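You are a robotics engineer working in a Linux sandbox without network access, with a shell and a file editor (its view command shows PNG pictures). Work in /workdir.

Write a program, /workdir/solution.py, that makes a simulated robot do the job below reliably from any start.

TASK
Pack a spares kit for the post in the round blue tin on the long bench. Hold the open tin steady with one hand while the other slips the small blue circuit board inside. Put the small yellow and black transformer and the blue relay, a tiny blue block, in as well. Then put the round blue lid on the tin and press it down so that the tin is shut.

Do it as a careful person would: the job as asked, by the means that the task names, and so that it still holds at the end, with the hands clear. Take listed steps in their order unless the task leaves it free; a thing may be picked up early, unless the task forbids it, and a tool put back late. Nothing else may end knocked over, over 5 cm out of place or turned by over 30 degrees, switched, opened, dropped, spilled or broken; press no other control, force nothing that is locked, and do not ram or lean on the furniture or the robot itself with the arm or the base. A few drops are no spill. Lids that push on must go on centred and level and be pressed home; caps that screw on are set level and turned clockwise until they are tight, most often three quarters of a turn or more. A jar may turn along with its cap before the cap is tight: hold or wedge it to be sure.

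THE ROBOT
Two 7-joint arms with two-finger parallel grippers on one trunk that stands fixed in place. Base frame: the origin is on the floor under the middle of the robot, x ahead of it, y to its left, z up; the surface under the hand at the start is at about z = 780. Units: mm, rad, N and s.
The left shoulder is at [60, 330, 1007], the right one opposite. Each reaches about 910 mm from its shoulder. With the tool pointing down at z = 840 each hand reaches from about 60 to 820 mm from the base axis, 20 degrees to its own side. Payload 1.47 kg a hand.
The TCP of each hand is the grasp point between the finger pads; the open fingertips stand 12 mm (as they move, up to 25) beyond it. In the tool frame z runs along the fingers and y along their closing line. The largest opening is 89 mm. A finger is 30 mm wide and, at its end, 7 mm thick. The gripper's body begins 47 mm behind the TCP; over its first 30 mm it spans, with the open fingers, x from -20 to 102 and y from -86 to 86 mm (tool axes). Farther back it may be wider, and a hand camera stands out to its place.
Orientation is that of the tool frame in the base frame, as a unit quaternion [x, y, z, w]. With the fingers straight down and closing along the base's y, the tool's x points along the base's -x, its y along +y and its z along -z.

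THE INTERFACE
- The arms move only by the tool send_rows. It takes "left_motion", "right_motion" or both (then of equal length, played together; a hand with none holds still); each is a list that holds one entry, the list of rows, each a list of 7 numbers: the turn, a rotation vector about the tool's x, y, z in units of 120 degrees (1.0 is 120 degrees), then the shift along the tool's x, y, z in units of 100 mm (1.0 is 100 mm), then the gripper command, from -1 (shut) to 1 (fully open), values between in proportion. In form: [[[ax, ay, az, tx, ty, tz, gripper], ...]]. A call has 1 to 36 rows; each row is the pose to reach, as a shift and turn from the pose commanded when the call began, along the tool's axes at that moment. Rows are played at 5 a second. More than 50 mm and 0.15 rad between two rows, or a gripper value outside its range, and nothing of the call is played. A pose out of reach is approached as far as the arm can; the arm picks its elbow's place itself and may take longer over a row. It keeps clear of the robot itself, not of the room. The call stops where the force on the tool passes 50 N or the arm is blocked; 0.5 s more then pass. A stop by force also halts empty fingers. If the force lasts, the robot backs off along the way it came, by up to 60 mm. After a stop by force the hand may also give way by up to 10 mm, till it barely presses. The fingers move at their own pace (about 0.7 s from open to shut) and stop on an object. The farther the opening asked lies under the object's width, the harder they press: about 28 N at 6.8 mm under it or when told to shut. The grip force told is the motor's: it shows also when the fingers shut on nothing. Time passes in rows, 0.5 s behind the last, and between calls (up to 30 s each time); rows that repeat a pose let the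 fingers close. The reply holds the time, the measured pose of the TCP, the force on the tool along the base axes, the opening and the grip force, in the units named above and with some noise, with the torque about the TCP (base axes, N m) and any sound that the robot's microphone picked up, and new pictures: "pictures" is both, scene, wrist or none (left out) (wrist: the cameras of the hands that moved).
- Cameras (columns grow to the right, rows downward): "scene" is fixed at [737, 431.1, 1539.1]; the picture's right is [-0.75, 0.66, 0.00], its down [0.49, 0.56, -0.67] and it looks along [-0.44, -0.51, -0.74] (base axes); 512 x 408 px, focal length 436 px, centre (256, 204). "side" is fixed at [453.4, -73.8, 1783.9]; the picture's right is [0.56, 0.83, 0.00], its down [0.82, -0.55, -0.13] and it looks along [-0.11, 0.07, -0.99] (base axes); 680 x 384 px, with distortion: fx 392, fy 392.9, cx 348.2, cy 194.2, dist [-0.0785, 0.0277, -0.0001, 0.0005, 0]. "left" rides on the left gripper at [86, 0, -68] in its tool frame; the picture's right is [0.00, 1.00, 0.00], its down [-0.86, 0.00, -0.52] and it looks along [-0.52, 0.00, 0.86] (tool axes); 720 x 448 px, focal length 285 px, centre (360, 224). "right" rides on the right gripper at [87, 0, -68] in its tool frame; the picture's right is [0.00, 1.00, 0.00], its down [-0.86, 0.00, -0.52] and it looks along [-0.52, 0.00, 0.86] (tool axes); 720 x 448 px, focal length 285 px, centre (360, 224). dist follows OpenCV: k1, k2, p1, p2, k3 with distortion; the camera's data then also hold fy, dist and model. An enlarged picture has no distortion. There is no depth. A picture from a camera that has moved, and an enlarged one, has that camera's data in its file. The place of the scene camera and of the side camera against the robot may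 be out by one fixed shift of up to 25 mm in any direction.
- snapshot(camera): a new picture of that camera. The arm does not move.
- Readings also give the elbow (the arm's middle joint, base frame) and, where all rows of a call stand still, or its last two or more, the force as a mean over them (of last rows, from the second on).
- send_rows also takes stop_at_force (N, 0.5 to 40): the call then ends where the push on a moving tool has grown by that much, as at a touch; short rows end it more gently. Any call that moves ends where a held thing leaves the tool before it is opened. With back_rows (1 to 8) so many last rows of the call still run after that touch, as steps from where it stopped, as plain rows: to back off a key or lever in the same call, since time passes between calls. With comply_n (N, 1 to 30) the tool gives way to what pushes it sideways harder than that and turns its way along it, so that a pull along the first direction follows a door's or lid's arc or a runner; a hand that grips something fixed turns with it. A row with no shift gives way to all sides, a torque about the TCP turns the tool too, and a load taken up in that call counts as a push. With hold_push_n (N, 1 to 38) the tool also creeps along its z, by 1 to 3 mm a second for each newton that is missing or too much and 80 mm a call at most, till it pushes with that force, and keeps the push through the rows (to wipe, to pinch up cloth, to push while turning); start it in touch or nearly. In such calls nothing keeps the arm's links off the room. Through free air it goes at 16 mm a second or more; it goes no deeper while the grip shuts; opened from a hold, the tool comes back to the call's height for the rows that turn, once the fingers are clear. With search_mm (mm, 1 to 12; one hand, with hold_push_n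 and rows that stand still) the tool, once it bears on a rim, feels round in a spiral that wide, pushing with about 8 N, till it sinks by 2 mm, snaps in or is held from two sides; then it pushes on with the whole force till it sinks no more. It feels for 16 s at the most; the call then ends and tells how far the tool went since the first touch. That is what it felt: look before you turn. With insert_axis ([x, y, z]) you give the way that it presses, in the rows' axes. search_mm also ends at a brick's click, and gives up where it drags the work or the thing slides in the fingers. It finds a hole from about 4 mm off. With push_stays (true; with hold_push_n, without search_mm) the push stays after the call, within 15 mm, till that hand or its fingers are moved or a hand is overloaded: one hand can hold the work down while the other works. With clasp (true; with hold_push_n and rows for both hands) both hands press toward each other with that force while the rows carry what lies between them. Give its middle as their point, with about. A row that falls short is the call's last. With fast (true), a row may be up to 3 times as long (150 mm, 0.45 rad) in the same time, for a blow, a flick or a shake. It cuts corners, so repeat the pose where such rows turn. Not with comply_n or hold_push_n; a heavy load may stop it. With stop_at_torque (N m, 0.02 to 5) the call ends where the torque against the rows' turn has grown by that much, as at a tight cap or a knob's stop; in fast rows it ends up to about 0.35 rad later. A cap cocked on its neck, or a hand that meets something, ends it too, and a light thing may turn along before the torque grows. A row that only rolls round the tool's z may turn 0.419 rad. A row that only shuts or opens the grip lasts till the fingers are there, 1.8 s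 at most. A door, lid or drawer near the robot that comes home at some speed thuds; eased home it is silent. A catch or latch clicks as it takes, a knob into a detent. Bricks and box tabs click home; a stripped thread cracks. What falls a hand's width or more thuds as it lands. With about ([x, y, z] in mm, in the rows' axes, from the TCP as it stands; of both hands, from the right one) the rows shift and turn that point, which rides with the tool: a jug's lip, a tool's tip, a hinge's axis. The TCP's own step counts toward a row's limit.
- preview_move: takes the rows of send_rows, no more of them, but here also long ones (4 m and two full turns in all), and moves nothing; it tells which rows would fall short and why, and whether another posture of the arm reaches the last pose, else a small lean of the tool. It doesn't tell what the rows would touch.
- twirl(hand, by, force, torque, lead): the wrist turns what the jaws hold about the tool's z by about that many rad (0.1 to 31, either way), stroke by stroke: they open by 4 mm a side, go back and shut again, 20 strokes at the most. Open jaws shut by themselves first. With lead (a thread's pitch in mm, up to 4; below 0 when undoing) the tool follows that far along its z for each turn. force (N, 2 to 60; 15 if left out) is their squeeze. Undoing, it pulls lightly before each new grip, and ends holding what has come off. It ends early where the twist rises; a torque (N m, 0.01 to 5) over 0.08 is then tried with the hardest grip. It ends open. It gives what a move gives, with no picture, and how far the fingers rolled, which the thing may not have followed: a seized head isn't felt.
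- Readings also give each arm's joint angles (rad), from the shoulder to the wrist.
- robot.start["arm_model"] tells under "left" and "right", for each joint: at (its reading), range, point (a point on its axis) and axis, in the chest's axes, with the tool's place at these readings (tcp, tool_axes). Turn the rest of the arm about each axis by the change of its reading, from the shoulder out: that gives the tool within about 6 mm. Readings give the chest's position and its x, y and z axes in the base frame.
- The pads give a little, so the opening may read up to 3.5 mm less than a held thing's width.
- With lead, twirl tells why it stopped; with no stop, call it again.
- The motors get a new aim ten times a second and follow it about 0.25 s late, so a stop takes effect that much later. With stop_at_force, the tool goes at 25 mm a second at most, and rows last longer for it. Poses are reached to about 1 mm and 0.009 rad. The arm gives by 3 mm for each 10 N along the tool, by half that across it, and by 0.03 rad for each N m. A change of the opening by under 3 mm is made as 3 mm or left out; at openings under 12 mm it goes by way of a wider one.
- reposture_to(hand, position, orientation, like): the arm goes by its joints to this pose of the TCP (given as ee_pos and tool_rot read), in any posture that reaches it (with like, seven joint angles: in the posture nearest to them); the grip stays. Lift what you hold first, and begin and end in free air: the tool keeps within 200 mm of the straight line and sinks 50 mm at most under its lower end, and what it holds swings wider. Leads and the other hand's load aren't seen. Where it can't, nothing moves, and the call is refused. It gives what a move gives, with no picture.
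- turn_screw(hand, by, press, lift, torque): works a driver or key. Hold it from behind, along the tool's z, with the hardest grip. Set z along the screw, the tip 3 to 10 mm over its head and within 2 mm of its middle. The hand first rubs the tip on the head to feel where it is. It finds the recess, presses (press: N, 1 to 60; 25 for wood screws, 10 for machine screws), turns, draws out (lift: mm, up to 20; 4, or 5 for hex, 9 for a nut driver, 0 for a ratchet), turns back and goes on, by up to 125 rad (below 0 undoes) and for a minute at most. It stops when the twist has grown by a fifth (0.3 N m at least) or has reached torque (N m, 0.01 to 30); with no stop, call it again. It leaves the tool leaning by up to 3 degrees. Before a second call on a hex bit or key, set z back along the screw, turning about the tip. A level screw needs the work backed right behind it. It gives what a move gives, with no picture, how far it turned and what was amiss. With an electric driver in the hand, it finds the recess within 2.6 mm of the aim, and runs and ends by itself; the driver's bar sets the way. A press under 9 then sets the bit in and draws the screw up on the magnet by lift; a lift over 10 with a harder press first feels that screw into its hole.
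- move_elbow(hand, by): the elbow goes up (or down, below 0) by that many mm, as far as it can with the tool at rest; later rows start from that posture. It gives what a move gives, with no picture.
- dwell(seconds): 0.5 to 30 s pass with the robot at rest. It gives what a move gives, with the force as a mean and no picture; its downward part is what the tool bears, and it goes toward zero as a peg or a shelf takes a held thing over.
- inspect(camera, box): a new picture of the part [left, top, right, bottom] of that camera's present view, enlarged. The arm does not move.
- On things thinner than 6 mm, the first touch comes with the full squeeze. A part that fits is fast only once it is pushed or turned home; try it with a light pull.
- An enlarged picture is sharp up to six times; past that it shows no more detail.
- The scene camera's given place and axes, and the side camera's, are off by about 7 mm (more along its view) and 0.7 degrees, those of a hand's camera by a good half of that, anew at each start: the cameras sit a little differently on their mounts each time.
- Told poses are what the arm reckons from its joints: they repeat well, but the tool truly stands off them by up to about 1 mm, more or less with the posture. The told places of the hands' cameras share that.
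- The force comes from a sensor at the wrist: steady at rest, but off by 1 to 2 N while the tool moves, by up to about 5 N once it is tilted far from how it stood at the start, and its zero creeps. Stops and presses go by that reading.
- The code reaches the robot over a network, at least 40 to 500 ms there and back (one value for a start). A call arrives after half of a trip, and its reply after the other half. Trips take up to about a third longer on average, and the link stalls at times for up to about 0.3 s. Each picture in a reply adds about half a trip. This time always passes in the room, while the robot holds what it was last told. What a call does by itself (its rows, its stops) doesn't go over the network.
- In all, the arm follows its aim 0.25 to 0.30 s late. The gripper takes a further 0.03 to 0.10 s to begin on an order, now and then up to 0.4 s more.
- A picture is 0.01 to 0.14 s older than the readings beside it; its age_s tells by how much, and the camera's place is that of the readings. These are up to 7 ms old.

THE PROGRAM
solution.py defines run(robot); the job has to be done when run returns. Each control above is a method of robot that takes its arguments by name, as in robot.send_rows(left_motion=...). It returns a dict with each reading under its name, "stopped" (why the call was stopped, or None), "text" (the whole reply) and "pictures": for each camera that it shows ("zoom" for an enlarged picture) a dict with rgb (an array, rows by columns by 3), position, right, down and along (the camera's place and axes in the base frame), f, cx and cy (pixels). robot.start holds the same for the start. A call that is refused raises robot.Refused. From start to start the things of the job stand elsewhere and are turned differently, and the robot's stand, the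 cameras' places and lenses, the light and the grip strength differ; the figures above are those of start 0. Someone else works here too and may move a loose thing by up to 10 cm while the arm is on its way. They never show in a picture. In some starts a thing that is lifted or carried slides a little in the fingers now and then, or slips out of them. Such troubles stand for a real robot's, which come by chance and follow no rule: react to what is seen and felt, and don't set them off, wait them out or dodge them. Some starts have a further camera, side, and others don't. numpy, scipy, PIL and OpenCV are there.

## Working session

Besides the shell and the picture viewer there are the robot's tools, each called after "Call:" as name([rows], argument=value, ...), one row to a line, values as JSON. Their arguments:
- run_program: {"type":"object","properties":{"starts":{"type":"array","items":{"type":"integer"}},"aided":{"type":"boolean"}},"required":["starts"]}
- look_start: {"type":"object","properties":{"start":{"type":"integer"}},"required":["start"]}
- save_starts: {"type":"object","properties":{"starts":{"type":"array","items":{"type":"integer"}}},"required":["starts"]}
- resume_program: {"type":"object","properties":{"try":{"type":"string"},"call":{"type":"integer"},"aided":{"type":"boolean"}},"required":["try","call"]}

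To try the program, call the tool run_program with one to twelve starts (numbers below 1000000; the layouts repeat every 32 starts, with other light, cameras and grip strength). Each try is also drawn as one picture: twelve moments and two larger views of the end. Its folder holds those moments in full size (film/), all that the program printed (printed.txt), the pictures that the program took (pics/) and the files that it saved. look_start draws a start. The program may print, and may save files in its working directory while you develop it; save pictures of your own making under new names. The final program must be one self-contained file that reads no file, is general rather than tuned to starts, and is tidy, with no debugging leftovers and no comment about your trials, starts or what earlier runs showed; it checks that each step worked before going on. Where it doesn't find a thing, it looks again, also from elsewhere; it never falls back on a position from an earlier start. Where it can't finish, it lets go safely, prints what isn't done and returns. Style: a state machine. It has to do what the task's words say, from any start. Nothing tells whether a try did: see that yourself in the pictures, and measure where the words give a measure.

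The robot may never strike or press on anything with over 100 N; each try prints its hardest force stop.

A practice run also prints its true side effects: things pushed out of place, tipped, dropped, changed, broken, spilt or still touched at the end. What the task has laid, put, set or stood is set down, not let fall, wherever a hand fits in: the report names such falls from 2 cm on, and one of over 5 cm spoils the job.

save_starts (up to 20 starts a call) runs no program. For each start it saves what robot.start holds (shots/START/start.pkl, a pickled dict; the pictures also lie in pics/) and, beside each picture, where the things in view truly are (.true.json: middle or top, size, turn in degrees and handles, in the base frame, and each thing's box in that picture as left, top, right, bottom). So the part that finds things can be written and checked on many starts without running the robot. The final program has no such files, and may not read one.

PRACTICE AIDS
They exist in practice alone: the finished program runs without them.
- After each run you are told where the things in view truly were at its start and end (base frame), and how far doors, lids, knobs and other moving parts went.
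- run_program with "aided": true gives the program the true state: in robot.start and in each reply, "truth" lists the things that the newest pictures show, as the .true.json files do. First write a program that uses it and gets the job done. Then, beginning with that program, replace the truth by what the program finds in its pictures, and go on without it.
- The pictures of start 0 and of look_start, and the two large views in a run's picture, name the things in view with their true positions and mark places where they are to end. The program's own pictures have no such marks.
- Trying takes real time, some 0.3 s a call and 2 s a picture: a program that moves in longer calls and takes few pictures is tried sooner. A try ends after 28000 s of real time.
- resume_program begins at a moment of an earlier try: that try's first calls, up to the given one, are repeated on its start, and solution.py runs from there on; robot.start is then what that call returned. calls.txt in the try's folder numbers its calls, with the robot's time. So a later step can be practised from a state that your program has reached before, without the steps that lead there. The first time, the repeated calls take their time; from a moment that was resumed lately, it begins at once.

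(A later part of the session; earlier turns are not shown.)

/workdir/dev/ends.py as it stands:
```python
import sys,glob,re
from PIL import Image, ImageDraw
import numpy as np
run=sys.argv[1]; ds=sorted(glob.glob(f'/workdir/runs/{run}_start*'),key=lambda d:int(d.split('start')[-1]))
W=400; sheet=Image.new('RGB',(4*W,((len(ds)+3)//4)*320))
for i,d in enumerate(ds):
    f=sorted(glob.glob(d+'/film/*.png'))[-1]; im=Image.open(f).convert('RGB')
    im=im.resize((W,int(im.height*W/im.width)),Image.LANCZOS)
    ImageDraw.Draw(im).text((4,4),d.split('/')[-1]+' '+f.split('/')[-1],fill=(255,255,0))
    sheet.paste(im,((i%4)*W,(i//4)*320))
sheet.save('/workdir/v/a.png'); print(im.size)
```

View /workdir/v/a.png

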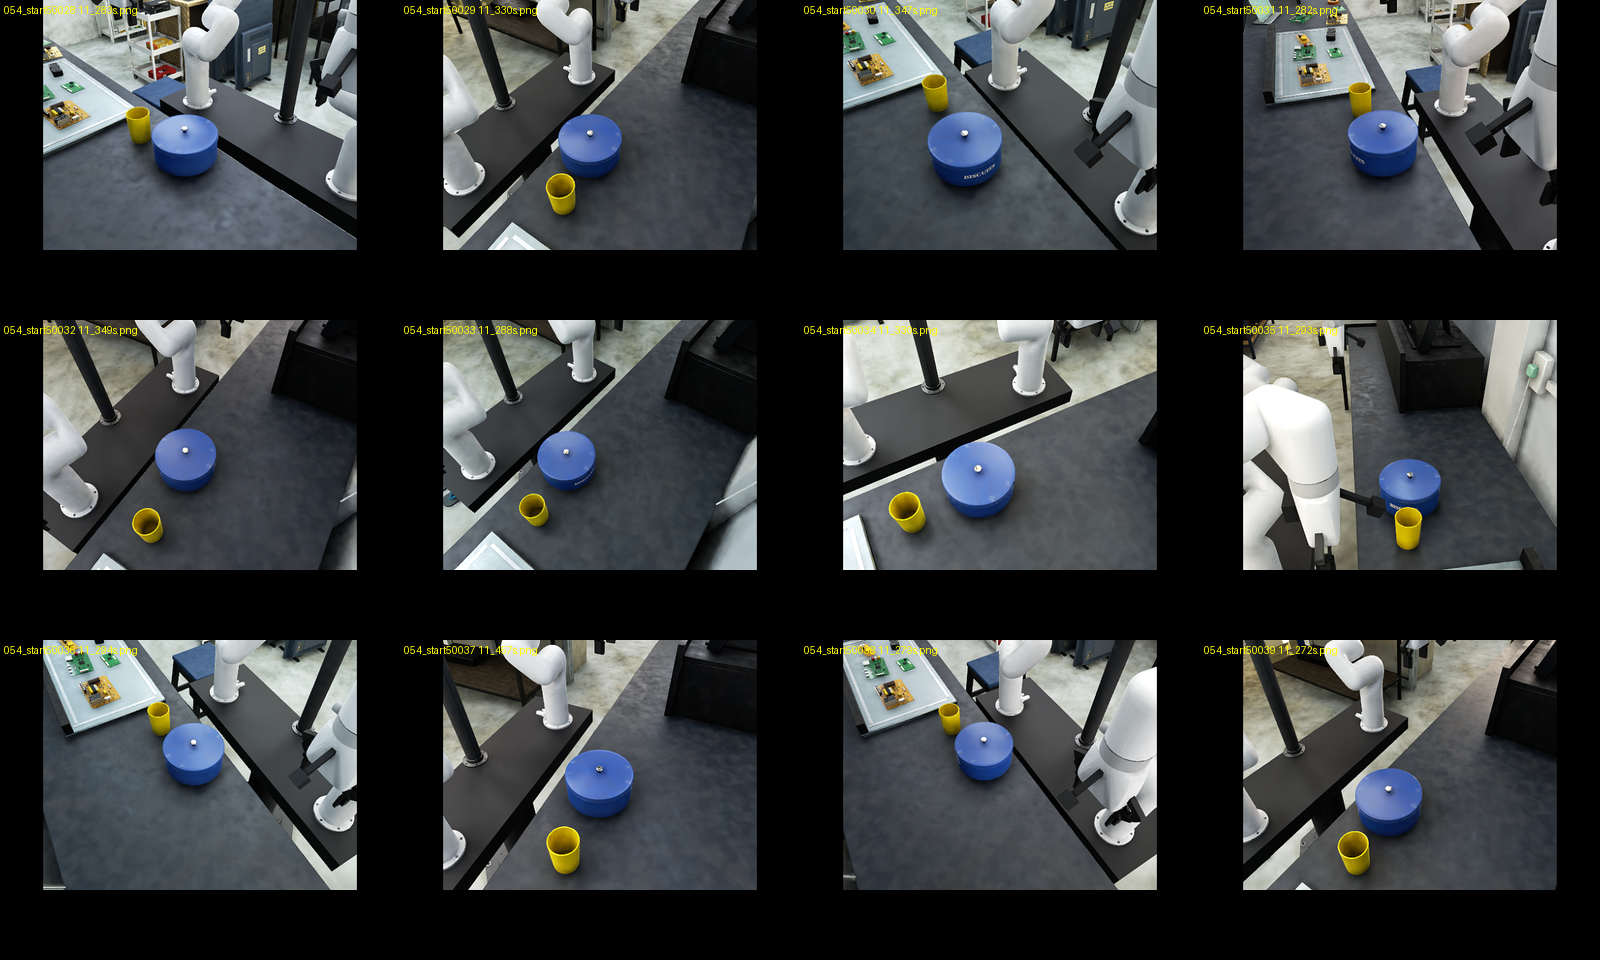

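Call:
run_program(starts=[60024,60025,60026,60027,60028,60029,60030,60031,60032,60033,60034,60035])

```text
start 60024: the program ran to its end; ended at 394 s after 200 calls; force stops 0; side effects: none; picture: runs/055_start60024/film.png
truly, at the start (base frame, mm): timing board middle [665.0, -134.0, 786.0], turned -59.0 degrees; biscuit tin middle [453.0, -170.0, 822.0], turned 179.0 degrees; transformer middle [481.0, 9.0, 795.0], turned 138.0 degrees; relay middle [659.0, -305.0, 790.0], turned -168.0 degrees; yellow pot middle [450.0, -340.0, 830.0], turned 180.0 degrees; lid middle [450.0, 150.0, 797.0], turned 180.0 degrees
truly, at the end (base frame, mm): timing board middle [406.0, -168.0, 790.0], turned -83.0 degrees; biscuit tin middle [403.0, -136.0, 822.0], turned 175.0 degrees; transformer middle [396.0, -90.0, 799.0], turned -170.0 degrees; relay middle [447.0, -112.0, 794.0], turned -150.0 degrees; yellow pot middle [450.0, -340.0, 830.0], turned 180.0 degrees; lid middle [403.0, -136.0, 869.0], turned -180.0 degrees
calibrate (left camera): the views of the tin disagree
place_part (board): it slipped out of the fingers
place_part (board): it slipped out of the fingers
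The kit is packed and the tin is shut.

start 60025: the program ran to its end; ended at 287 s after 161 calls; force stops 0; side effects: none; picture: runs/055_start60025/film.png
truly, at the start (base frame, mm): timing board middle [600.0, -24.0, 786.0], turned 57.0 degrees; biscuit tin middle [356.0, -68.0, 822.0], turned 56.0 degrees; transformer middle [603.0, 143.0, 795.0], turned 96.0 degrees; relay middle [564.0, -201.0, 790.0], turned 128.0 degrees; yellow pot middle [400.0, -290.0, 830.0], turned 180.0 degrees; lid middle [400.0, 200.0, 797.0], turned 180.0 degrees
truly, at the end (base frame, mm): timing board middle [349.0, -41.0, 790.0], turned -100.0 degrees; biscuit tin middle [362.0, -69.0, 822.0], turned 55.0 degrees; transformer middle [407.0, -71.0, 799.0], turned -4.0 degrees; relay middle [353.0, -118.0, 794.0], turned -99.0 degrees; yellow pot middle [400.0, -290.0, 830.0], turned 180.0 degrees; power board middle [540.0, -580.0, 813.0], turned -87.0 degrees; timing board middle [430.0, -760.0, 806.0], turned -85.0 degrees
place_part (board): it slipped out of the fingers
The kit is packed and the tin is shut.

start 60026: the program ran to its end; ended at 387 s after 197 calls; force stops 0; side effects: none; picture: runs/055_start60026/film.png
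truly, at the start (base frame, mm): timing board middle [623.0, -53.0, 786.0], turned -41.0 degrees; biscuit tin middle [368.0, -99.0, 822.0], turned -174.0 degrees; transformer middle [649.0, 91.0, 795.0], turned -28.0 degrees; relay middle [647.0, -150.0, 790.0], turned -73.0 degrees; yellow pot middle [400.0, -290.0, 830.0], turned 180.0 degrees; lid middle [400.0, 200.0, 797.0], turned 180.0 degrees
truly, at the end (base frame, mm): timing board middle [380.0, -74.0, 790.0], turned 75.0 degrees; biscuit tin middle [369.0, -103.0, 822.0], turned -173.0 degrees; transformer middle [356.0, -152.0, 799.0], turned 75.0 degrees; relay middle [317.0, -110.0, 794.0], turned -174.0 degrees; yellow pot middle [400.0, -290.0, 830.0], turned 180.0 degrees; power board middle [540.0, -580.0, 813.0], turned -87.0 degrees; timing board middle [430.0, -760.0, 806.0], turned -85.0 degrees
place_part (board): it slipped out of the fingers
fit_lid (lid): it slipped out of the fingers
The kit is packed and the tin is shut.

start 60027: the program ran to its end; ended at 396 s after 201 calls; force stops 0; side effects: none; picture: runs/055_start60027/film.png
truly, at the start (base frame, mm): timing board middle [620.0, -251.0, 786.0], turned -67.0 degrees; biscuit tin middle [361.0, -102.0, 822.0], turned -179.0 degrees; transformer middle [595.0, 15.0, 795.0], turned -161.0 degrees; relay middle [503.0, -254.0, 790.0], turned 158.0 degrees; yellow pot middle [400.0, -290.0, 830.0], turned 180.0 degrees; lid middle [400.0, 200.0, 797.0], turned 180.0 degrees
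truly, at the end (base frame, mm): timing board middle [352.0, -124.0, 790.0], turned -102.0 degrees; biscuit tin middle [359.0, -96.0, 822.0], turned 177.0 degrees; transformer middle [369.0, -46.0, 799.0], turned 78.0 degrees; relay middle [306.0, -86.0, 794.0], turned 168.0 degrees; yellow pot middle [400.0, -290.0, 830.0], turned 180.0 degrees; power board middle [540.0, -580.0, 813.0], turned -87.0 degrees
place_part (board): it slipped out of the fingers
fit_lid (lid): it slipped out of the fingers
The kit is packed and the tin is shut.

start 60028: the program ran to its end; ended at 326 s after 185 calls; force stops 0; side effects: none; picture: runs/055_start60028/film.png
truly, at the start (base frame, mm): timing board middle [650.0, -50.0, 786.0], turned 180.0 degrees; biscuit tin middle [413.0, -88.0, 822.0], turned 135.0 degrees; transformer middle [683.0, -147.0, 795.0], turned 119.0 degrees; relay middle [661.0, 13.0, 790.0], turned 44.0 degrees; yellow pot middle [450.0, -290.0, 830.0], turned -180.0 degrees; lid middle [450.0, 200.0, 797.0], turned -180.0 degrees
truly, at the end (base frame, mm): timing board middle [457.0, 10.0, 790.0], turned -102.0 degrees; biscuit tin middle [452.0, -11.0, 822.0], turned 133.0 degrees; transformer middle [441.0, -68.0, 799.0], turned -101.0 degrees; relay middle [405.0, -2.0, 794.0], turned -11.0 degrees; yellow pot middle [450.0, -290.0, 830.0], turned -180.0 degrees
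hold_tin (board): the tin's wall is not between the fingers
The kit is packed and the tin is shut.

start 60029: the program ran to its end; ended at 273 s after 154 calls; force stops 0; side effects: none; picture: runs/055_start60029/film.png
truly, at the start (base frame, mm): timing board middle [523.0, -290.0, 786.0], turned 2.0 degrees; biscuit tin middle [321.0, -150.0, 822.0], turned 84.0 degrees; transformer middle [579.0, 27.0, 795.0], turned -104.0 degrees; relay middle [480.0, -222.0, 790.0], turned -105.0 degrees; yellow pot middle [350.0, -340.0, 830.0], turned 180.0 degrees; lid middle [350.0, 150.0, 797.0], turned 180.0 degrees; power board middle [490.0, -630.0, 813.0], turned -87.0 degrees
truly, at the end (base frame, mm): timing board middle [336.0, -180.0, 790.0], turned -87.0 degrees; biscuit tin middle [333.0, -152.0, 822.0], turned 89.0 degrees; transformer middle [331.0, -99.0, 799.0], turned 93.0 degrees; relay middle [287.0, -156.0, 794.0], turned -87.0 degrees; yellow pot middle [350.0, -340.0, 830.0], turned 180.0 degrees; power board middle [490.0, -630.0, 813.0], turned -87.0 degrees; lid middle [333.0, -152.0, 869.0], turned 180.0 degrees
The kit is packed and the tin is shut.

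start 60030: the program ran to its end; ended at 470 s after 256 calls; force stops 0; side effects: none; picture: runs/055_start60030/film.png
truly, at the start (base frame, mm): timing board middle [620.0, -97.0, 786.0], turned -11.0 degrees; biscuit tin middle [348.0, -108.0, 822.0], turned -87.0 degrees; transformer middle [554.0, 55.0, 795.0], turned -60.0 degrees; relay middle [571.0, -228.0, 790.0], turned -143.0 degrees; lid middle [400.0, 200.0, 797.0], turned 180.0 degrees; yellow pot middle [400.0, -290.0, 830.0], turned 180.0 degrees
truly, at the end (base frame, mm): timing board middle [369.0, -86.0, 790.0], turned 70.0 degrees; biscuit tin middle [352.0, -109.0, 822.0], turned -87.0 degrees; transformer middle [302.0, -96.0, 799.0], turned -17.0 degrees; relay middle [334.0, -157.0, 794.0], turned -112.0 degrees; yellow pot middle [400.0, -290.0, 830.0], turned 180.0 degrees; power board middle [540.0, -580.0, 813.0], turned -87.0 degrees; timing board middle [430.0, -760.0, 806.0], turned -85.0 degrees; lid middle [351.0, -110.0, 869.0], turned -177.0 degrees
place_part (board): it slipped out of the fingers
place_part (board): it slipped out of the fingers
fit_lid (lid): it slipped out of the fingers
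fit_lid (lid): it slipped out of the fingers
The kit is packed and the tin is shut.

start 60031: the program ran to its end; ended at 432 s after 232 calls; force stops 0; side effects: none; picture: runs/055_start60031/film.png
truly, at the start (base frame, mm): timing board middle [598.0, -60.0, 786.0], turned -97.0 degrees; biscuit tin middle [426.0, -102.0, 822.0], turned 12.0 degrees; transformer middle [640.0, 124.0, 795.0], turned 88.0 degrees; relay middle [602.0, -247.0, 790.0], turned 99.0 degrees; lid middle [450.0, 200.0, 797.0], turned -180.0 degrees; yellow pot middle [450.0, -290.0, 830.0], turned -180.0 degrees
truly, at the end (base frame, mm): timing board middle [433.0, -77.0, 790.0], turned 70.0 degrees; biscuit tin middle [421.0, -103.0, 822.0], turned 17.0 degrees; transformer middle [402.0, -155.0, 799.0], turned -111.0 degrees; relay middle [368.0, -96.0, 794.0], turned 172.0 degrees; yellow pot middle [450.0, -290.0, 830.0], turned -180.0 degrees
pick_part (board): the fingers did not close on it
pick_part (board): a finger met something on the way down
The kit is packed and the tin is shut.

start 60032: the program ran to its end; ended at 310 s after 151 calls; force stops 0; side effects: none; picture: runs/055_start60032/film.png
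truly, at the start (base frame, mm): timing board middle [650.0, 22.0, 786.0], turned 148.0 degrees; biscuit tin middle [357.0, -101.0, 822.0], turned 85.0 degrees; transformer middle [542.0, 3.0, 795.0], turned -137.0 degrees; relay middle [531.0, -249.0, 790.0], turned -113.0 degrees; yellow pot middle [400.0, -340.0, 830.0], turned 180.0 degrees; lid middle [400.0, 150.0, 797.0], turned 180.0 degrees
truly, at the end (base frame, mm): timing board middle [366.0, -73.0, 790.0], turned -106.0 degrees; biscuit tin middle [356.0, -102.0, 822.0], turned 88.0 degrees; transformer middle [336.0, -151.0, 799.0], turned -113.0 degrees; relay middle [304.0, -90.0, 794.0], turned 168.0 degrees; yellow pot middle [400.0, -340.0, 830.0], turned 180.0 degrees; power board middle [540.0, -630.0, 813.0], turned -87.0 degrees
The kit is packed and the tin is shut.

start 60033: the program ran to its end; ended at 320 s after 181 calls; force stops 0; side effects: none; picture: runs/055_start60033/film.png
truly, at the start (base frame, mm): timing board middle [617.0, 31.0, 786.0], turned 169.0 degrees; biscuit tin middle [335.0, -46.0, 822.0], turned 106.0 degrees; transformer middle [640.0, 122.0, 795.0], turned 173.0 degrees; relay middle [539.0, -128.0, 790.0], turned 33.0 degrees; yellow pot middle [400.0, -240.0, 830.0], turned 180.0 degrees; lid middle [400.0, 250.0, 797.0], turned 180.0 degrees
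truly, at the end (base frame, mm): timing board middle [363.0, -22.0, 790.0], turned -113.0 degrees; biscuit tin middle [350.0, -48.0, 822.0], turned 98.0 degrees; transformer middle [331.0, -95.0, 799.0], turned -114.0 degrees; relay middle [304.0, -34.0, 794.0], turned -16.0 degrees; yellow pot middle [400.0, -240.0, 830.0], turned 180.0 degrees; power board middle [540.0, -530.0, 813.0], turned -87.0 degrees; timing board middle [430.0, -710.0, 806.0], turned -85.0 degrees
place_part (board): it slipped out of the fingers
The kit is packed and the tin is shut.

start 60034: the program ran to its end; ended at 299 s after 165 calls; force stops 0; side effects: none; picture: runs/055_start60034/film.png
truly, at the start (base frame, mm): timing board middle [623.0, -138.0, 786.0], turned 19.0 degrees; biscuit tin middle [413.0, -146.0, 822.0], turned 5.0 degrees; transformer middle [644.0, 76.0, 795.0], turned -68.0 degrees; relay middle [588.0, -28.0, 790.0], turned -41.0 degrees; lid middle [400.0, 150.0, 797.0], turned 180.0 degrees; yellow pot middle [400.0, -340.0, 830.0], turned 180.0 degrees
truly, at the end (base frame, mm): timing board middle [361.0, -211.0, 790.0], turned -95.0 degrees; biscuit tin middle [366.0, -182.0, 822.0], turned 3.0 degrees; transformer middle [374.0, -132.0, 799.0], turned -100.0 degrees; relay middle [421.0, -192.0, 794.0], turned -9.0 degrees; yellow pot middle [400.0, -340.0, 830.0], turned 180.0 degrees; lid middle [366.0, -182.0, 869.0], turned 180.0 degrees; power board middle [540.0, -630.0, 813.0], turned -87.0 degrees
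calibrate (left camera): the views of the tin disagree
The kit is packed and the tin is shut.

start 60035: the program ran to its end; ended at 288 s after 158 calls; force stops 0; side effects: none; picture: runs/055_start60035/film.png
truly, at the start (base frame, mm): timing board middle [539.0, -86.0, 786.0], turned -28.0 degrees; biscuit tin middle [302.0, -85.0, 822.0], turned 114.0 degrees; transformer middle [517.0, 124.0, 795.0], turned 93.0 degrees; relay middle [596.0, -188.0, 790.0], turned 107.0 degrees; yellow pot middle [350.0, -290.0, 830.0], turned 180.0 degrees; lid middle [350.0, 200.0, 797.0], turned 180.0 degrees
truly, at the end (base frame, mm): timing board middle [306.0, -57.0, 790.0], turned 80.0 degrees; biscuit tin middle [302.0, -84.0, 822.0], turned 116.0 degrees; transformer middle [293.0, -137.0, 799.0], turned -100.0 degrees; relay middle [353.0, -88.0, 794.0], turned 176.0 degrees; yellow pot middle [350.0, -290.0, 830.0], turned 180.0 degrees; power board middle [490.0, -580.0, 813.0], turned -87.0 degrees; timing board middle [380.0, -760.0, 806.0], turned -85.0 degrees
The kit is packed and the tin is shut.
```

```bash
cd /workdir && python dev/ends.py 055 2>&1 | tail -3
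```

```text
(400, 250)
```

View /workdir/v/a.png

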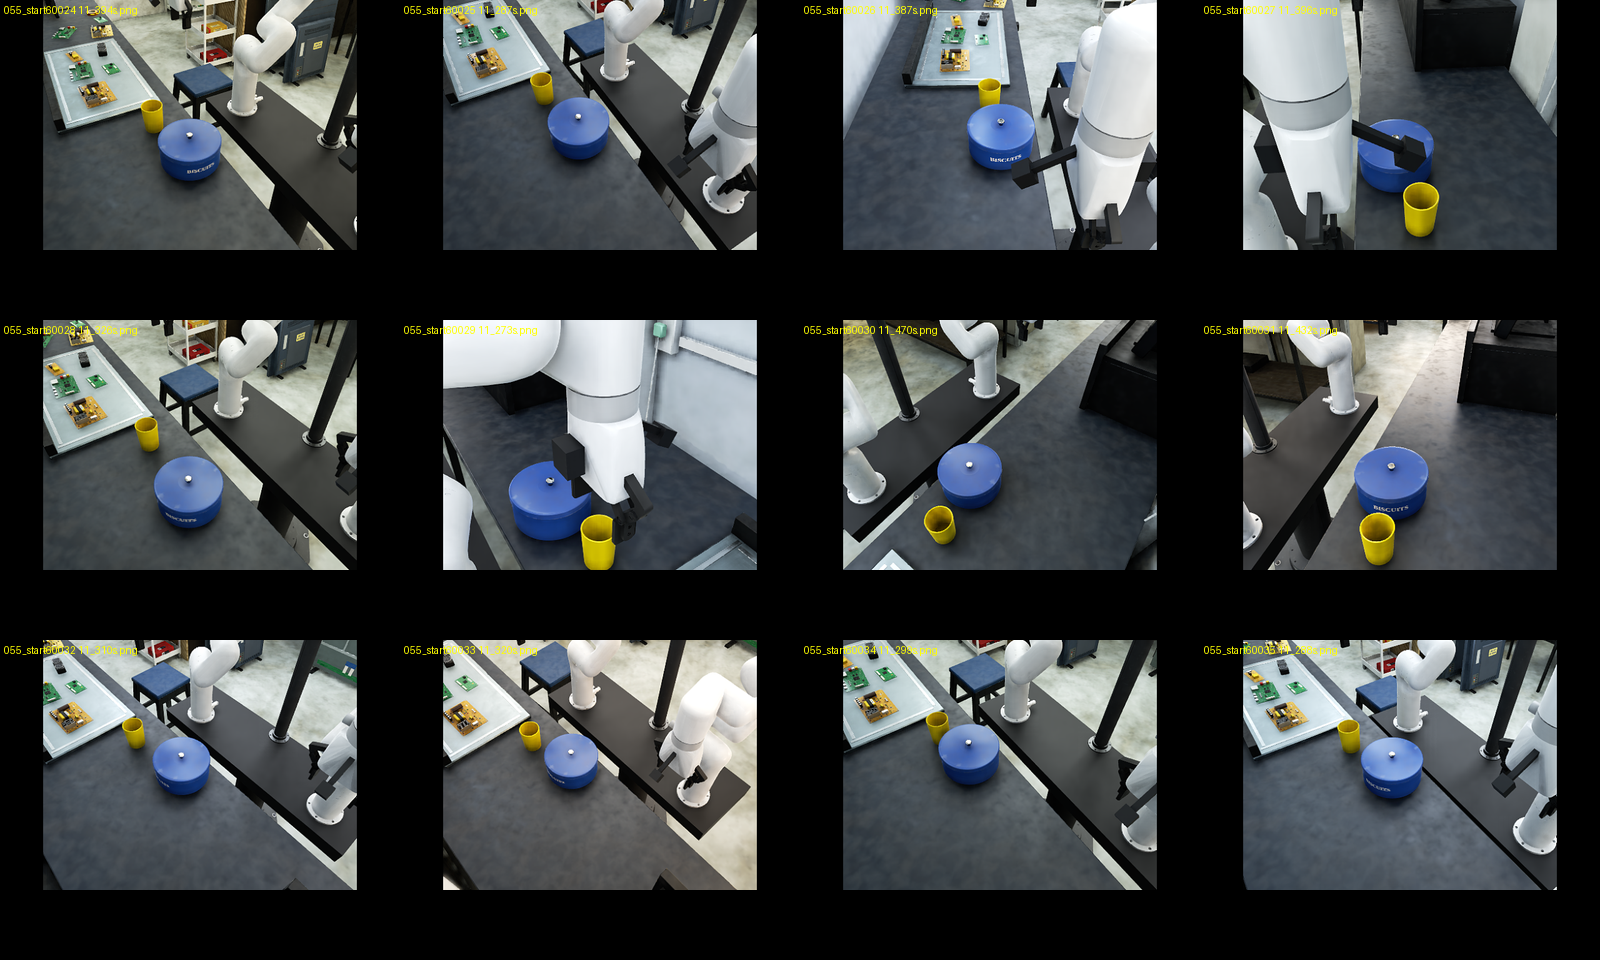

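```bash
cd /workdir && ls runs/055_start60024 && for s in 60024 60025 60026 60027 60030 60033; do echo "== $s"; grep -n -i -E "left the|leaves|slip|stopp|thud" runs/055_start$s/calls.txt | cut -c1-260 | head -12; done; head -5 runs/055_start60024/calls.txt | cut -c1-300
```

```text
calls.txt
film
film.png
pics
printed.txt
solution.py
== 60024
== 60025
== 60026
== 60027
== 60030
== 60033
1 0.1 s snapshot
2 0.8 s snapshot
3 5.9 s send_rows
4 7.7 s send_rows
5 9.0 s move_elbow
```

```bash
cd /workdir && grep -n -E "^class |^    def |^def " solution.py | cut -c1-140
```

```text
44:def wrap(angle):
48:def heading(angle):
52:def bearing(way):
56:def at(xy, z):
60:def turn(rotvec):
64:def tilt_onto(axis):
69:def slope(axis):
73:def tool_axes(yaw, pitch=0.0, roll=0.0):
78:def tool_angles(axes):
83:def azimuth(side, point):
88:def tip_length(gap):
93:def hand_boxes(gap):
107:def box_corners(box):
113:class View:
116:    def __init__(self, picture, mount, tool_position, tool_rotation, gap):
131:    def dark(self):
136:    def correct(self, mount):
140:    def project(self, points):
145:    def rays(self, pixels):
149:    def on_plane(self, pixels, z):
155:    def sample(image, pixels):
158:    def plan(self, images, z, corner, shape, step):
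165:    def _clear_of_fingers(self, gap, margin):
175:    def _colours(self):
188:class Rim:
197:def disc(radius, step):
202:def round_kernel(radius):
206:def best_cell(score):
211:def outline_peaks(view, outline, reach, response):
227:def ring(xy, radius, z, count=180):
232:def consensus_circle(points, radius, slack, tolerance):
247:def trace_rim(view, guess):
249:    def ridge(lines):
271:def find_tin(view):
289:def find_held_tin(view, guess):
296:    def blue(radius):
304:def blue_edge(view):
305:    def response(lines):
311:def lid_miss(view, pixels, centre, axis):
321:def lid_outline(view, centre, axis):
328:def fit_lid_pose(views, edges, centre, axis, softness, free=True):
333:    def unpack(p):
336:    def misses(p):
343:def trace_lid(views, centre, axis=UP, free=True):
355:def blue_disc(view, z):
365:def find_lid(view):
374:def find_tilted_lid(views):
389:def solve_mount(views, rims):
393:    def misses(p):
407:def solid(x, y, z, bevel=0.0):
414:def drum(xy, radius, low, high):
439:class Part:
448:    def size(self):
452:    def centre(self):
455:    def corners(self, margin=0.0):
459:    def solids_from(self, eye):
469:def paint(image, pixels, value):
474:def part_colour(view, name, rest):
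483:def fit_part(view, known, part):
498:    def best_shift(guess, slack):
520:def colour_patches(view, mask, z, bridge):
529:def find_part(view, name, known, base=BENCH, rests=(UPRIGHT,)):
560:def reach_margin(side, position, angles):
572:def within_reach(side, position, angles):
581:def viewpoint(side, position, yaw):
589:def underside(box, spacing=8.0):
595:def hand_points(gap):
601:class Obstacle:
610:    def clearance(self, points):
617:def footprint(part):
621:def part_obstacle(part):
628:def hand_obstacles(position, yaw, gap):
634:def clearance(points, obstacles):
639:class Grasp:
651:    def hang(self):
656:    def reach_gain(self):
660:    def resembles(self, other):
664:    def points(self, gap):
668:def plan_grasp(side, part, obstacles, failed=()):
699:def knob_grasp(side, centre, axis, yaw):
706:def plan_touch(side, board, obstacles):
717:def plan_shift(grasp, obstacles, front, goal=WORK_MIDDLE, sliding=False):
734:def plan_hold(side, tin, obstacles, keep_from):
750:def plan_setting(grasp, tin, obstacles):
770:def plan_approach(side, start, above, yaw, holder):
777:def plan_sweep(side, tin, way, obstacles):
784:    def free(position):
787:    def landing_room(along):
803:class Setback(Exception):
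806:    def __init__(self, message, cost=1.0):
811:class Link:
814:    def __init__(self, robot):
818:    def call(self, control, **arguments):
828:class Arm:
831:    def __init__(self, link, side):
839:    def _read(self, reply):
851:    def look(self):
855:    def rest(self):
860:    def play(self, poses, touch=None, loaded=False, push=None):
890:    def move(self, position, angles=None, pace=40.0, touch=None):
900:    def bend_elbow(self):
908:    def _settle(self, control, **arguments):
913:    def nudge(self, up):
917:    def rise(self, height):
921:    def travel(self, position, angles, opening=None):
931:    def raise_elbow(self):
938:    def safe_height(self):
941:    def lower(self, position, angles, touch=4.0):
945:    def feel_down(self, expected, angles, touch=3.0):
951:    def set_fingers(self, opening):
955:    def let_go(self):
959:    def park(self):
983:class Job:
986:    def __init__(self, robot):
1006:    def run(self):
1020:    def report(self):
1028:    def due(self):
1031:    def rests(self, name):
1034:    def bench_pixels(self, view):
1042:    def convincing(self, part):
1046:    def observe(self, view):
1069:    def spot(self, arm, name, poses):
1078:    def search(self, name):
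1087:    def locate(self, name):
1091:    def along_wall(self, arm, xy):
1097:    def obstacles(self, without=None):
1106:    def holder_obstacles(self):
1109:    def make_room(self, arm):
1114:    def call_arm(self, *places):
1124:    def look_at_tin(self, arm, swing=0.0, height=LOOK_HEIGHT):
1139:    def look_down(arm, xy, swing):
1145:    def contents(self, view, names, carried=None):
1164:    def count(self, arm):
1175:    def start(self):
1180:    def choose(self):
1191:    def calibrate(self):
1213:    def seek_part(self):
1224:    def sweep_wall(self):
1237:    def best_grasp(self, name):
1256:    def plan_part(self):
1277:    def drag_board(self):
1295:    def hold_tin(self):
1299:    def pinch_wall(self, arm, neighbour):
1313:    def check_hold(self):
1323:    def pick_part(self):
1344:    def sight(self, arm, name):
1356:    def still_lies(self, view, part):
1364:    def reach_round(arm, grasp, thin=False):
1373:    def close_on(self, arm, grasp, blocked):
1383:    def shift_part(self):
1392:    def place_part(self):
1419:    def release_tin(self):
1425:    def check_part(self):
1440:    def lid_room(self):
1445:    def slide_tin(self):
1458:    def pick_lid(self):
1484:    def lid_in_hand(arm):
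1490:    def fit_lid(self):
1523:    def press_lid(self):
1544:    def check_lid(self):
1567:    def shift_lid(self):
1586:    def put_back(arm):
1594:    def free_hands(self):
1611:    def recover(self):
1625:    def finish(self):
1630:def run(robot):
```

```bash
cd /workdir && sed -n 1,42p solution.py && sed -n 800,1631p solution.py | head -420
```

```text
"""Pack a spares kit into the round blue tin and shut it.

A state machine drives the job: survey the bench, calibrate both hand cameras on
the tin's rim, then look at, pick and set down each part (the board while the
other hand holds the tin's wall), count the contents, hook the lid on and press
it home.  A step that fails its check raises a Setback, upon which the hands are
freed and the bench is looked at afresh.  Units are mm, rad and N, in the
robot's base frame.
"""
import re
from dataclasses import dataclass, replace
from functools import cache, cached_property
from itertools import product, takewhile

import cv2
import numpy as np
from scipy.ndimage import gaussian_filter1d, map_coordinates
from scipy.optimize import least_squares
from scipy.signal import fftconvolve
from scipy.spatial.transform import Rotation

# ---------------------------------------------------------------- dimensions

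BENCH = 780.0
WORK_AREA = np.array([[220.0, -430.0], [800.0, 370.0]])     # the free stretch of bench, up to the wall and equipment
TIN_RADIUS, TIN_INNER, RIM, TIN_FLOOR = 98.0, 93.0, BENCH + 85.0, BENCH + 4.0
RIM_LINE = 97.5                 # radius of the bright line on top of the wall
WALL_RADIUS = (TIN_RADIUS + TIN_INNER) / 2
LID_RADIUS, LID_EDGE, LID_TOP, KNOB_TOP = 101.0, 13.0, 19.0, 34.0
KNOB_WIDTH = 22.0
LID_SEAT = RIM - 14.5           # height of the skirt's lower edge on the shut tin
PART_SIZE = {"board": (100.0, 60.0, 12.0), "transformer": (42.0, 34.0, 30.0),
             "relay": (28.0, 16.0, 20.0), "pot": (76.0, 76.0, 100.0), "black block": (42.0, 34.0, 30.0)}

SHOULDER = {"left": np.array([60.0, 330.0, 1007.0]), "right": np.array([60.0, -330.0, 1007.0])}
SIDE = {"left": 1.0, "right": -1.0}
OTHER = {"left": "right", "right": "left"}
OPEN, RELEASE = 89.0, 9.0        # the widest opening, and how much the fingers open to let go
UP = np.array([0.0, 0.0, 1.0])


# ------------------------------------------------------------------ geometry
ELBOW_PLAY = (-120.0, 50.0)     # how far the elbow may sag inward and outward


class Setback(Exception):
    """A step didn't work; the message says how, and the cost how much patience that uses up."""

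    def __init__(self, message, cost=1.0):
        super().__init__(message)
        self.cost = cost


class Link:
    """Passes calls on to the robot and listens to the sounds in its replies."""

    def __init__(self, robot):
        self.robot = robot
        self.snapped = False            # whether the lid was last heard to snap on rather than pop off

    def call(self, control, **arguments):
        try:
            reply = getattr(self.robot, control)(**arguments)
        except self.robot.Refused as refusal:
            raise Setback(f"{control} was refused: {refusal}") from refusal
        for sound in re.findall(r"snap|pop", str(reply.get("heard", ""))):
            self.snapped = sound == "snap"
        return reply


class Arm:
    """One arm with its hand and camera.  A pose is a position followed by the angles of `tool_axes`."""

    def __init__(self, link, side):
        self.link, self.side = link, side
        self.mount = np.zeros(6)
        self.held = None                # the grasp with which it carries something
        self._read(link.robot.start)
        self.aim = np.append(self.position, self.angles)    # the commanded pose, from which rows count
        self.opening = self.gap

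    def _read(self, reply):
        self.position = np.array(reply[f"{self.side}_ee_pos"], float)
        self.axes = Rotation.from_quat(reply[f"{self.side}_tool_rot"]).as_matrix()
        self.force = np.array(reply[f"{self.side}_force"], float)
        self.gap = float(reply[f"{self.side}_finger_gap"])
        self.angles = tool_angles(self.axes)
        self.joints = list(reply[f"{self.side}_joint angles"])
        wrist = azimuth(self.side, self.position) + SIDE[self.side] * self.joints[6]
        self.angles[0] = wrist + wrap(self.angles[0] - wrist)
        self.elbow = np.array(reply[f"{self.side}_elbow"], float) - SHOULDER[self.side]
        return reply

    def look(self):
        picture = self.link.call("snapshot", camera=self.side)["pictures"][self.side]
        return View(picture, self.mount, self.position, self.axes, self.gap)

    def rest(self):
        """Stand still for a moment; returns the upward force on the tool."""
        self._read(self.link.call("dwell", seconds=0.5))
        return self.force[2]

    def play(self, poses, touch=None, loaded=False, push=None):
        """Run through poses, bearing down with a force of `push`.  Returns whether a force of `touch` ended that early.

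        The commanded pose is not told, so it is reckoned along, and drawn toward
        the measured one unless the arm is `loaded` and gives.
        """
        for first in range(0, len(poses), 20):
            batch, frame = poses[first:first + 20], tool_axes(*self.aim[3:])
            rows = [[*Rotation.from_matrix(frame.T @ tool_axes(*pose[3:])).as_rotvec() / np.radians(120),
                     *(pose[:3] - self.aim[:3]) @ frame / 100, np.clip(2 * self.opening / OPEN - 1, -1, 1)]
                    for pose in batch]
            request = {f"{self.side}_motion": [np.array(rows).tolist()], "stop_at_force": touch, "hold_push_n": push}
            reply = self.link.call("send_rows", **{key: value for key, value in request.items() if value})
            stopped = self._read(reply)["stopped"]
            miss = np.append(self.position - batch[-1][:3], wrap(self.angles - batch[-1][3:]))
            kept = 0.0 if stopped or push else 1.0 if loaded else 0.7 * (np.linalg.norm(miss[:3]) < 2.5)
            self.aim = np.append(self.position, self.angles) - kept * miss
            if self.held and self.gap < self.held.width / 2:
                raise Setback("it slipped out of the fingers")
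            if stopped and "left the tool" in stopped:
                return self.move(poses[-1][:3], poses[-1][3:], 10.0, touch)
            if stopped and touch:
                return True
            if stopped:
                raise Setback(f"the {self.side} arm was stopped: {stopped}")
            if not (loaded or push) and (np.linalg.norm(miss[:3]) > 12 or np.abs(miss[3:]).max() > 0.1):
                self.bend_elbow()
                raise Setback(f"the {self.side} arm fell short")
        return False

    def move(self, position, angles=None, pace=40.0, touch=None):
        """Go in a straight line, `pace` mm a row.  Returns whether a touch ended the move."""
        goal = np.append(position, self.aim[3:] if angles is None else angles)
        if angles is not None:
            ahead = azimuth(self.side, position)
            goal[3] = ahead + wrap(goal[3] - ahead)
        way = goal - self.aim
        count = int(max(np.linalg.norm(way[:3]) / pace, np.abs(way[3:]).sum() / 0.13)) + 1
        return self.play(np.linspace(self.aim, goal, count + 1)[1:], touch)

    def bend_elbow(self):
        """Draw up and in an arm that has been stretched straight; rows alone don't bend it again."""
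        if abs(self.joints[3]) < 0.3:
            position = within_reach(self.side, at(self.position, max(self.position[2], self.safe_height)), self.angles)
            position[:2] -= 15 * heading(azimuth(self.side, position))
            self._settle("reposture_to", position=position.tolist(), like=self.joints,
                         orientation=Rotation.from_matrix(self.axes).as_quat().tolist())

    def _settle(self, control, **arguments):
        """Call a control that chooses its own way, and count on from where the hand then stands."""
        self._read(self.link.call(control, hand=self.side, **arguments))
        self.aim = np.append(self.position, self.angles)

    def nudge(self, up):
        """Move the commanded pose up or down while the hand may be bearing on something."""
        self.play(np.linspace(self.aim, self.aim + [0, 0, up, 0, 0, 0], int(abs(up) / 2) + 2)[1:], loaded=True)

    def rise(self, height):
        if self.aim[2] < height - 3:
            self.move(at(self.aim, height), pace=20.0)

    def travel(self, position, angles, opening=None):
        """Go to a pose above the things on the bench, first rising clear of them."""
        self.rise(self.safe_height)
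        if opening is not None:
            self.opening = opening
        self.move(position, angles, 30.0 if self.held else 40.0)
        self.raise_elbow()
        if np.linalg.norm(position - self.position) > 2.5:
            self.move(position, angles)

    def raise_elbow(self):
        """Bring back up an elbow that has sagged to one side, before it can reach the other arm or the room."""
        outward = heading(azimuth(self.side, self.position) + SIDE[self.side] * np.pi / 2)
        if not ELBOW_PLAY[0] < self.elbow[:2] @ outward < ELBOW_PLAY[1]:
            self._settle("move_elbow", by=300)

    @property
    def safe_height(self):
        return HOVER + (self.held.hang - 15.0 if self.held else 0.0)

    def lower(self, position, angles, touch=4.0):
        """Come straight down, ready to stop at a touch.  Returns whether there was one."""
        return self.move(position, angles, 5.0, touch)

    def feel_down(self, expected, angles, touch=3.0):
        """Come down gently on what should be met at the expected position; returns how much higher it was."""
        if not self.lower(expected + 8 * UP, angles):
            self.move(expected - 7 * UP, angles, 1.2, touch)
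        return self.position[2] - expected[2]

    def set_fingers(self, opening):
        self.opening = opening
        self.play([self.aim] * 3, loaded=True)

    def let_go(self):
        self.held = None
        self.set_fingers(min(self.gap + RELEASE, OPEN))

    def park(self):
        if np.linalg.norm(PARK[self.side] - self.position) > 10:
            self.rise(HOVER)
            if reach_margin(self.side, at(self.aim, OVER_ALL), self.aim[3:]) > 0:
                self.rise(OVER_ALL)
            self.travel(PARK[self.side], [0.0, 0.0, 0.0], OPEN)


# -------------------------------------------------------------- state machine

PACKING_ORDER = ("board", "transformer", "relay")
GOOD_MATCH = {"board": 0.41, "transformer": 0.53, "relay": 0.56, "pot": 0.55, "black block": 0.6}
# Places to look from (x, y to the arm's own side, z) and the camera's side in degrees.
OUTLOOKS = [((420, 150, 1120), 180), ((580, 100, 1080), 0), ((450, 230, 1100), -90), ((600, 160, 1020), 90),
            ((330, 60, 1080), 0), ((560, 0, 1000), -100)]
LOOK_HEIGHT = RIM + 105.0       # from here a camera sees the tin's whole rim and floor
TIN_AND_LID_APART = 170.0       # a blue disc nearer than this to the tin's middle is the tin's own wall
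HOOK_TILT, HOOK_LEAD, HOOK_DEPTH, HOOK_PULL = np.radians(6), 7.0, 6.0, 5.0
HOOK_SWINGS = (0.0, 1.3, -1.3)  # after a miss the lid is hooked on from another side
FLANK_ROOM, HOOK_ROOM = 3.0, 14.0   # what the lid needs at its flanks, and in line with the hooking
DRAG_PRESS, FIRM_PRESS, HARDEST_PRESS = 5.0, 15.0, 45.0
PATIENCE, STEP_COST = 40.0, 0.1  # every step uses up a little patience, a setback more


class Job:
    """Each state is a method that does one step, checks it and returns the next state."""

    def __init__(self, robot):
        self.link = Link(robot)
        self.arms = {side: Arm(self.link, side) for side in SIDE}
        self.worker = None              # the arm at work
        self.calibrated = set()
        self.tin = self.lid = None      # their middles
        self.lid_home = None            # where the lid lay on the bench
        self.loose = {}                 # parts on the bench and the pot, by name
        self.packed = {}                # parts in the tin, placed relative to its middle
        self.tumbled = set()            # parts that may lie on another side
        self.doubted = []               # sightings that a closer look did not bear out
        self.failed = []                # grasps that didn't work
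        self.task = None                # name of what is being moved
        self.grasp = self.hold = None
        self.fall = None                # where the part in work left the fingers
        self.dragged = False            # whether the board was slid since the last try at a grasp
        self.lid_misses = 0
        self.pressed = self.shut = False
        self.patience = PATIENCE

    def run(self):
        state = self.start
        while state and self.patience > -PATIENCE / 2:
            if self.patience < 0:
                state = self.finish
            try:
                self.patience -= STEP_COST
                state = state()
            except Exception as trouble:        # whatever went wrong, the hands have to be freed safely
                self.patience -= trouble.cost if isinstance(trouble, Setback) else PATIENCE / 3
                print(f"{state.__name__} ({self.task}): {trouble}")
                state = self.recover
        self.report()

    def report(self):
        undone = [f"the {name} is not in the tin" for name in PACKING_ORDER if name not in self.packed]
        undone += [] if self.shut else ["the tin is not shut"]
        print("Not done: " + "; ".join(undone) + "." if undone else "The kit is packed and the tin is shut.")

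    # ---- what is known about the bench

    @property
    def due(self):
        return next((name for name in PACKING_ORDER if name not in self.packed), "lid")

    def rests(self, name):
        return (UPRIGHT,) + (TOPPLED[name] if name in self.tumbled else ())

    def bench_pixels(self, view):
        known = view.clear.copy()
        if self.tin is not None:
            paint(known, view.project(drum(self.tin, TIN_RADIUS + 3, BENCH, RIM + 2)), 0.0)
        if self.lid is not None:
            paint(known, view.project(drum(self.lid, LID_RADIUS + 3, BENCH, BENCH + 16)), 0.0)
        return known

    def convincing(self, part):
        doubt = any(old.name == part.name and np.linalg.norm(old.xy - part.xy) < 30 for old in self.doubted)
        return part.match > GOOD_MATCH[part.name] + 0.15 * doubt

    def observe(self, view):
        """Bring up to date whatever a view shows; returns the names of what was seen."""
        seen = set()
        tin, lid = None if self.hold else find_tin(view), find_lid(view)
        if tin:
            self.tin = tin.xy
            seen.add("tin")
        if lid is not None and (self.tin is None or np.linalg.norm(lid - self.tin) > TIN_AND_LID_APART):
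            self.lid = self.lid_home = lid
            seen.add("lid")
        known = self.bench_pixels(view)
        for name in ("pot",) + tuple(name for name in PACKING_ORDER if name not in self.packed):
            old, new = self.loose.get(name), find_part(view, name, known, BENCH, self.rests(name))
            if new and self.convincing(new):
                gone = old and np.all(view.sample(known, view.project(old.corners())) > 0.5)
                if not old or gone or new.match > old.match or np.linalg.norm(new.xy - old.xy) < 25:
                    self.loose[name] = new
                    seen.add(name)
                paint(known, view.project(new.corners(1.0)), 0.0)
            elif old and name == "pot":
                paint(known, view.project(old.corners(3.0)), 0.0)
        return seen

    def spot(self, arm, name, poses):
        """Look from these poses until a thing has been seen.  Returns whether it was."""
        for pose in poses:
            self.make_room(arm)
            arm.travel(*pose, OPEN)
            if name in self.observe(arm.look()):
                return True
        return False

    def search(self, name):
        """Look all over the bench with both hands until a thing has been seen.  Returns whether it was."""
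        for (place, yaw), side in product(OUTLOOKS, SIDE):
            pose = viewpoint(side, np.multiply(place, [1, SIDE[side], 1]), np.radians(yaw) * SIDE[side])
            if self.spot(self.arms[side], name, [pose]):
                return True
            self.tumbled |= {name} & set(PACKING_ORDER)
        return False

    def locate(self, name):
        if not self.search(name):
            raise Setback(f"could not find the {name}", cost=PATIENCE / 3)

    def along_wall(self, arm, xy):
        """Viewpoints from which the tin does not hide what lies beside it at this place."""
        way = bearing(xy - self.tin)
        place = self.tin + max(np.linalg.norm(xy - self.tin), BESIDE_WALL) * heading(way)
        return [viewpoint(arm.side, at(place, HOVER + 30), way + sense * np.pi / 2) for sense in (1, -1)]

    def obstacles(self, without=None):
        things = [part_obstacle(part) for name, part in self.loose.items() if name != without]
        if without != "tin" and self.tin is not None:
            things.append(Obstacle(self.tin, RIM, TIN_RADIUS))
        if without != "lid" and self.lid is not None:
            things += [Obstacle(self.lid, BENCH + LID_TOP, LID_RADIUS),
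                       Obstacle(self.lid, BENCH + KNOB_TOP, KNOB_WIDTH / 2)]
        return things

    def holder_obstacles(self):
        return hand_obstacles(self.hold.position, self.hold.angles[0], self.hold.width) if self.hold else []

    def make_room(self, arm):
        """Park the other hand, unless it is holding the tin."""
        if not self.hold:
            self.arms[OTHER[arm.side]].park()

    def call_arm(self, *places):
        """Put to work the arm that best reaches all these places."""
        def least_reach(side):
            return min(reach_margin(side, at(xy, HOVER + 30), [azimuth(side, xy), 0, 0]) for xy in places)

        self.worker = self.arms[max(SIDE, key=least_reach)]
        self.make_room(self.worker)
        self.worker.opening = OPEN
        return self.worker

    def look_at_tin(self, arm, swing=0.0, height=LOOK_HEIGHT):
        """Look into the tin from above, following it if it has been moved.  Returns the view and the rim."""
        for attempt in range(3):
            yaw = azimuth(arm.side, self.tin) + (swing if attempt < 2 else swing / 2 + 1.0)
            arm.travel(*viewpoint(arm.side, at(self.tin, height + 40 * (attempt == 2)), yaw))
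            view = arm.look()
            rim = find_tin(view)
            if rim:
                moved, self.tin = np.linalg.norm(rim.xy - self.tin), rim.xy
                if moved < 30 or attempt == 2:
                    return view, rim
        self.tin = None
        raise Setback("the tin is not where it was")

    @staticmethod
    def look_down(arm, xy, swing):
        """A view of a place from high up, with the camera well to one side of it."""
        yaw = azimuth(arm.side, xy) + swing
        arm.travel(*viewpoint(arm.side, at(xy + 30 * heading(yaw), OVER_ALL + 70), yaw))
        return arm.look()

    def contents(self, view, names, carried=None):
        """Which of these parts the view shows inside the tin."""
        known = np.zeros_like(view.clear)
        paint(known, view.project(ring(self.tin, TIN_INNER, RIM)), 1.0)
        known *= view.clear
        if carried is not None:
            paint(known, view.project(carried), 0.0)
        found = {}
        for name in names:
            fits = [find_part(view, name, known, TIN_FLOOR, (UPRIGHT,) + TOPPLED[name])]
            if name == "transformer":
                fits.append(find_part(view, "black block", known, TIN_FLOOR))
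            for part in filter(None, fits):
                if part.match > 0.8 * GOOD_MATCH[part.name] and np.linalg.norm(part.xy - self.tin) < TIN_INNER:
                    found[name] = replace(part, xy=part.xy - self.tin)
                    paint(known, view.project(part.corners()), 0.0)
                    break
        return found

    def count(self, arm):
        """Look into the tin from up to three sides for the packed parts and the one in work; returns what showed."""
        names, found = [*self.packed, self.task], {}
        arm.opening = OPEN
        for swing in (0.0, 2.1, -2.1):
            if len(found) < len(names):
                found.update(self.contents(self.look_at_tin(arm, swing)[0], names))
        return found

    # ---- getting ready

    def start(self):
        for arm in self.arms.values():
            self.observe(arm.look())
        return self.choose

    def choose(self):
        """Go on with the first thing that isn't done."""
        if self.tin is None:
            self.locate("tin")
        if len(self.calibrated) < 2:
            return self.calibrate
        self.task = self.due
        if self.task == "lid":
            return self.pick_lid
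        return self.plan_part if self.task in self.loose else self.seek_part

    def calibrate(self):
        """Find how a camera sits on its mount from views of the rim, and test that on one more."""
        arm = self.arms[next(side for side in SIDE if side not in self.calibrated)]
        self.task = f"{arm.side} camera"
        self.make_room(arm)
        arm.opening = OPEN
        sense = np.sign(wrap(arm.angles[0] - azimuth(arm.side, arm.position))) or 1.0
        views, rims = zip(*[self.look_at_tin(arm, sense * np.radians(swing), RIM + height)
                            for swing, height in ((110, 135), (0, 135), (-110, 135), (-55, 65))])
        mount, middle, scatter = solve_mount(views, rims)
        if scatter > 0.7:
            raise Setback("the views of the tin disagree")
        arm.mount = mount
        if np.linalg.norm(self.look_at_tin(arm)[1].xy - middle) > 2.5:
            raise Setback("the tin moved while it was measured")
        self.calibrated.add(arm.side)
        arm.travel(*viewpoint(arm.side, [540, 120 * SIDE[arm.side], 1080], 0.0))
        self.observe(arm.look())
        return self.choose

    # ---- the parts

    def seek_part(self):
        """Search for the part that is due, first where it fell.  A board that leans on the tin can't be told."""
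        if self.fall is not None:
            arm = self.call_arm(self.fall)
            if self.spot(arm, self.task, self.along_wall(arm, self.fall)):
                return self.plan_part
            if self.task == "board" and np.linalg.norm(self.fall - self.tin) < TIN_RADIUS + 70:
```

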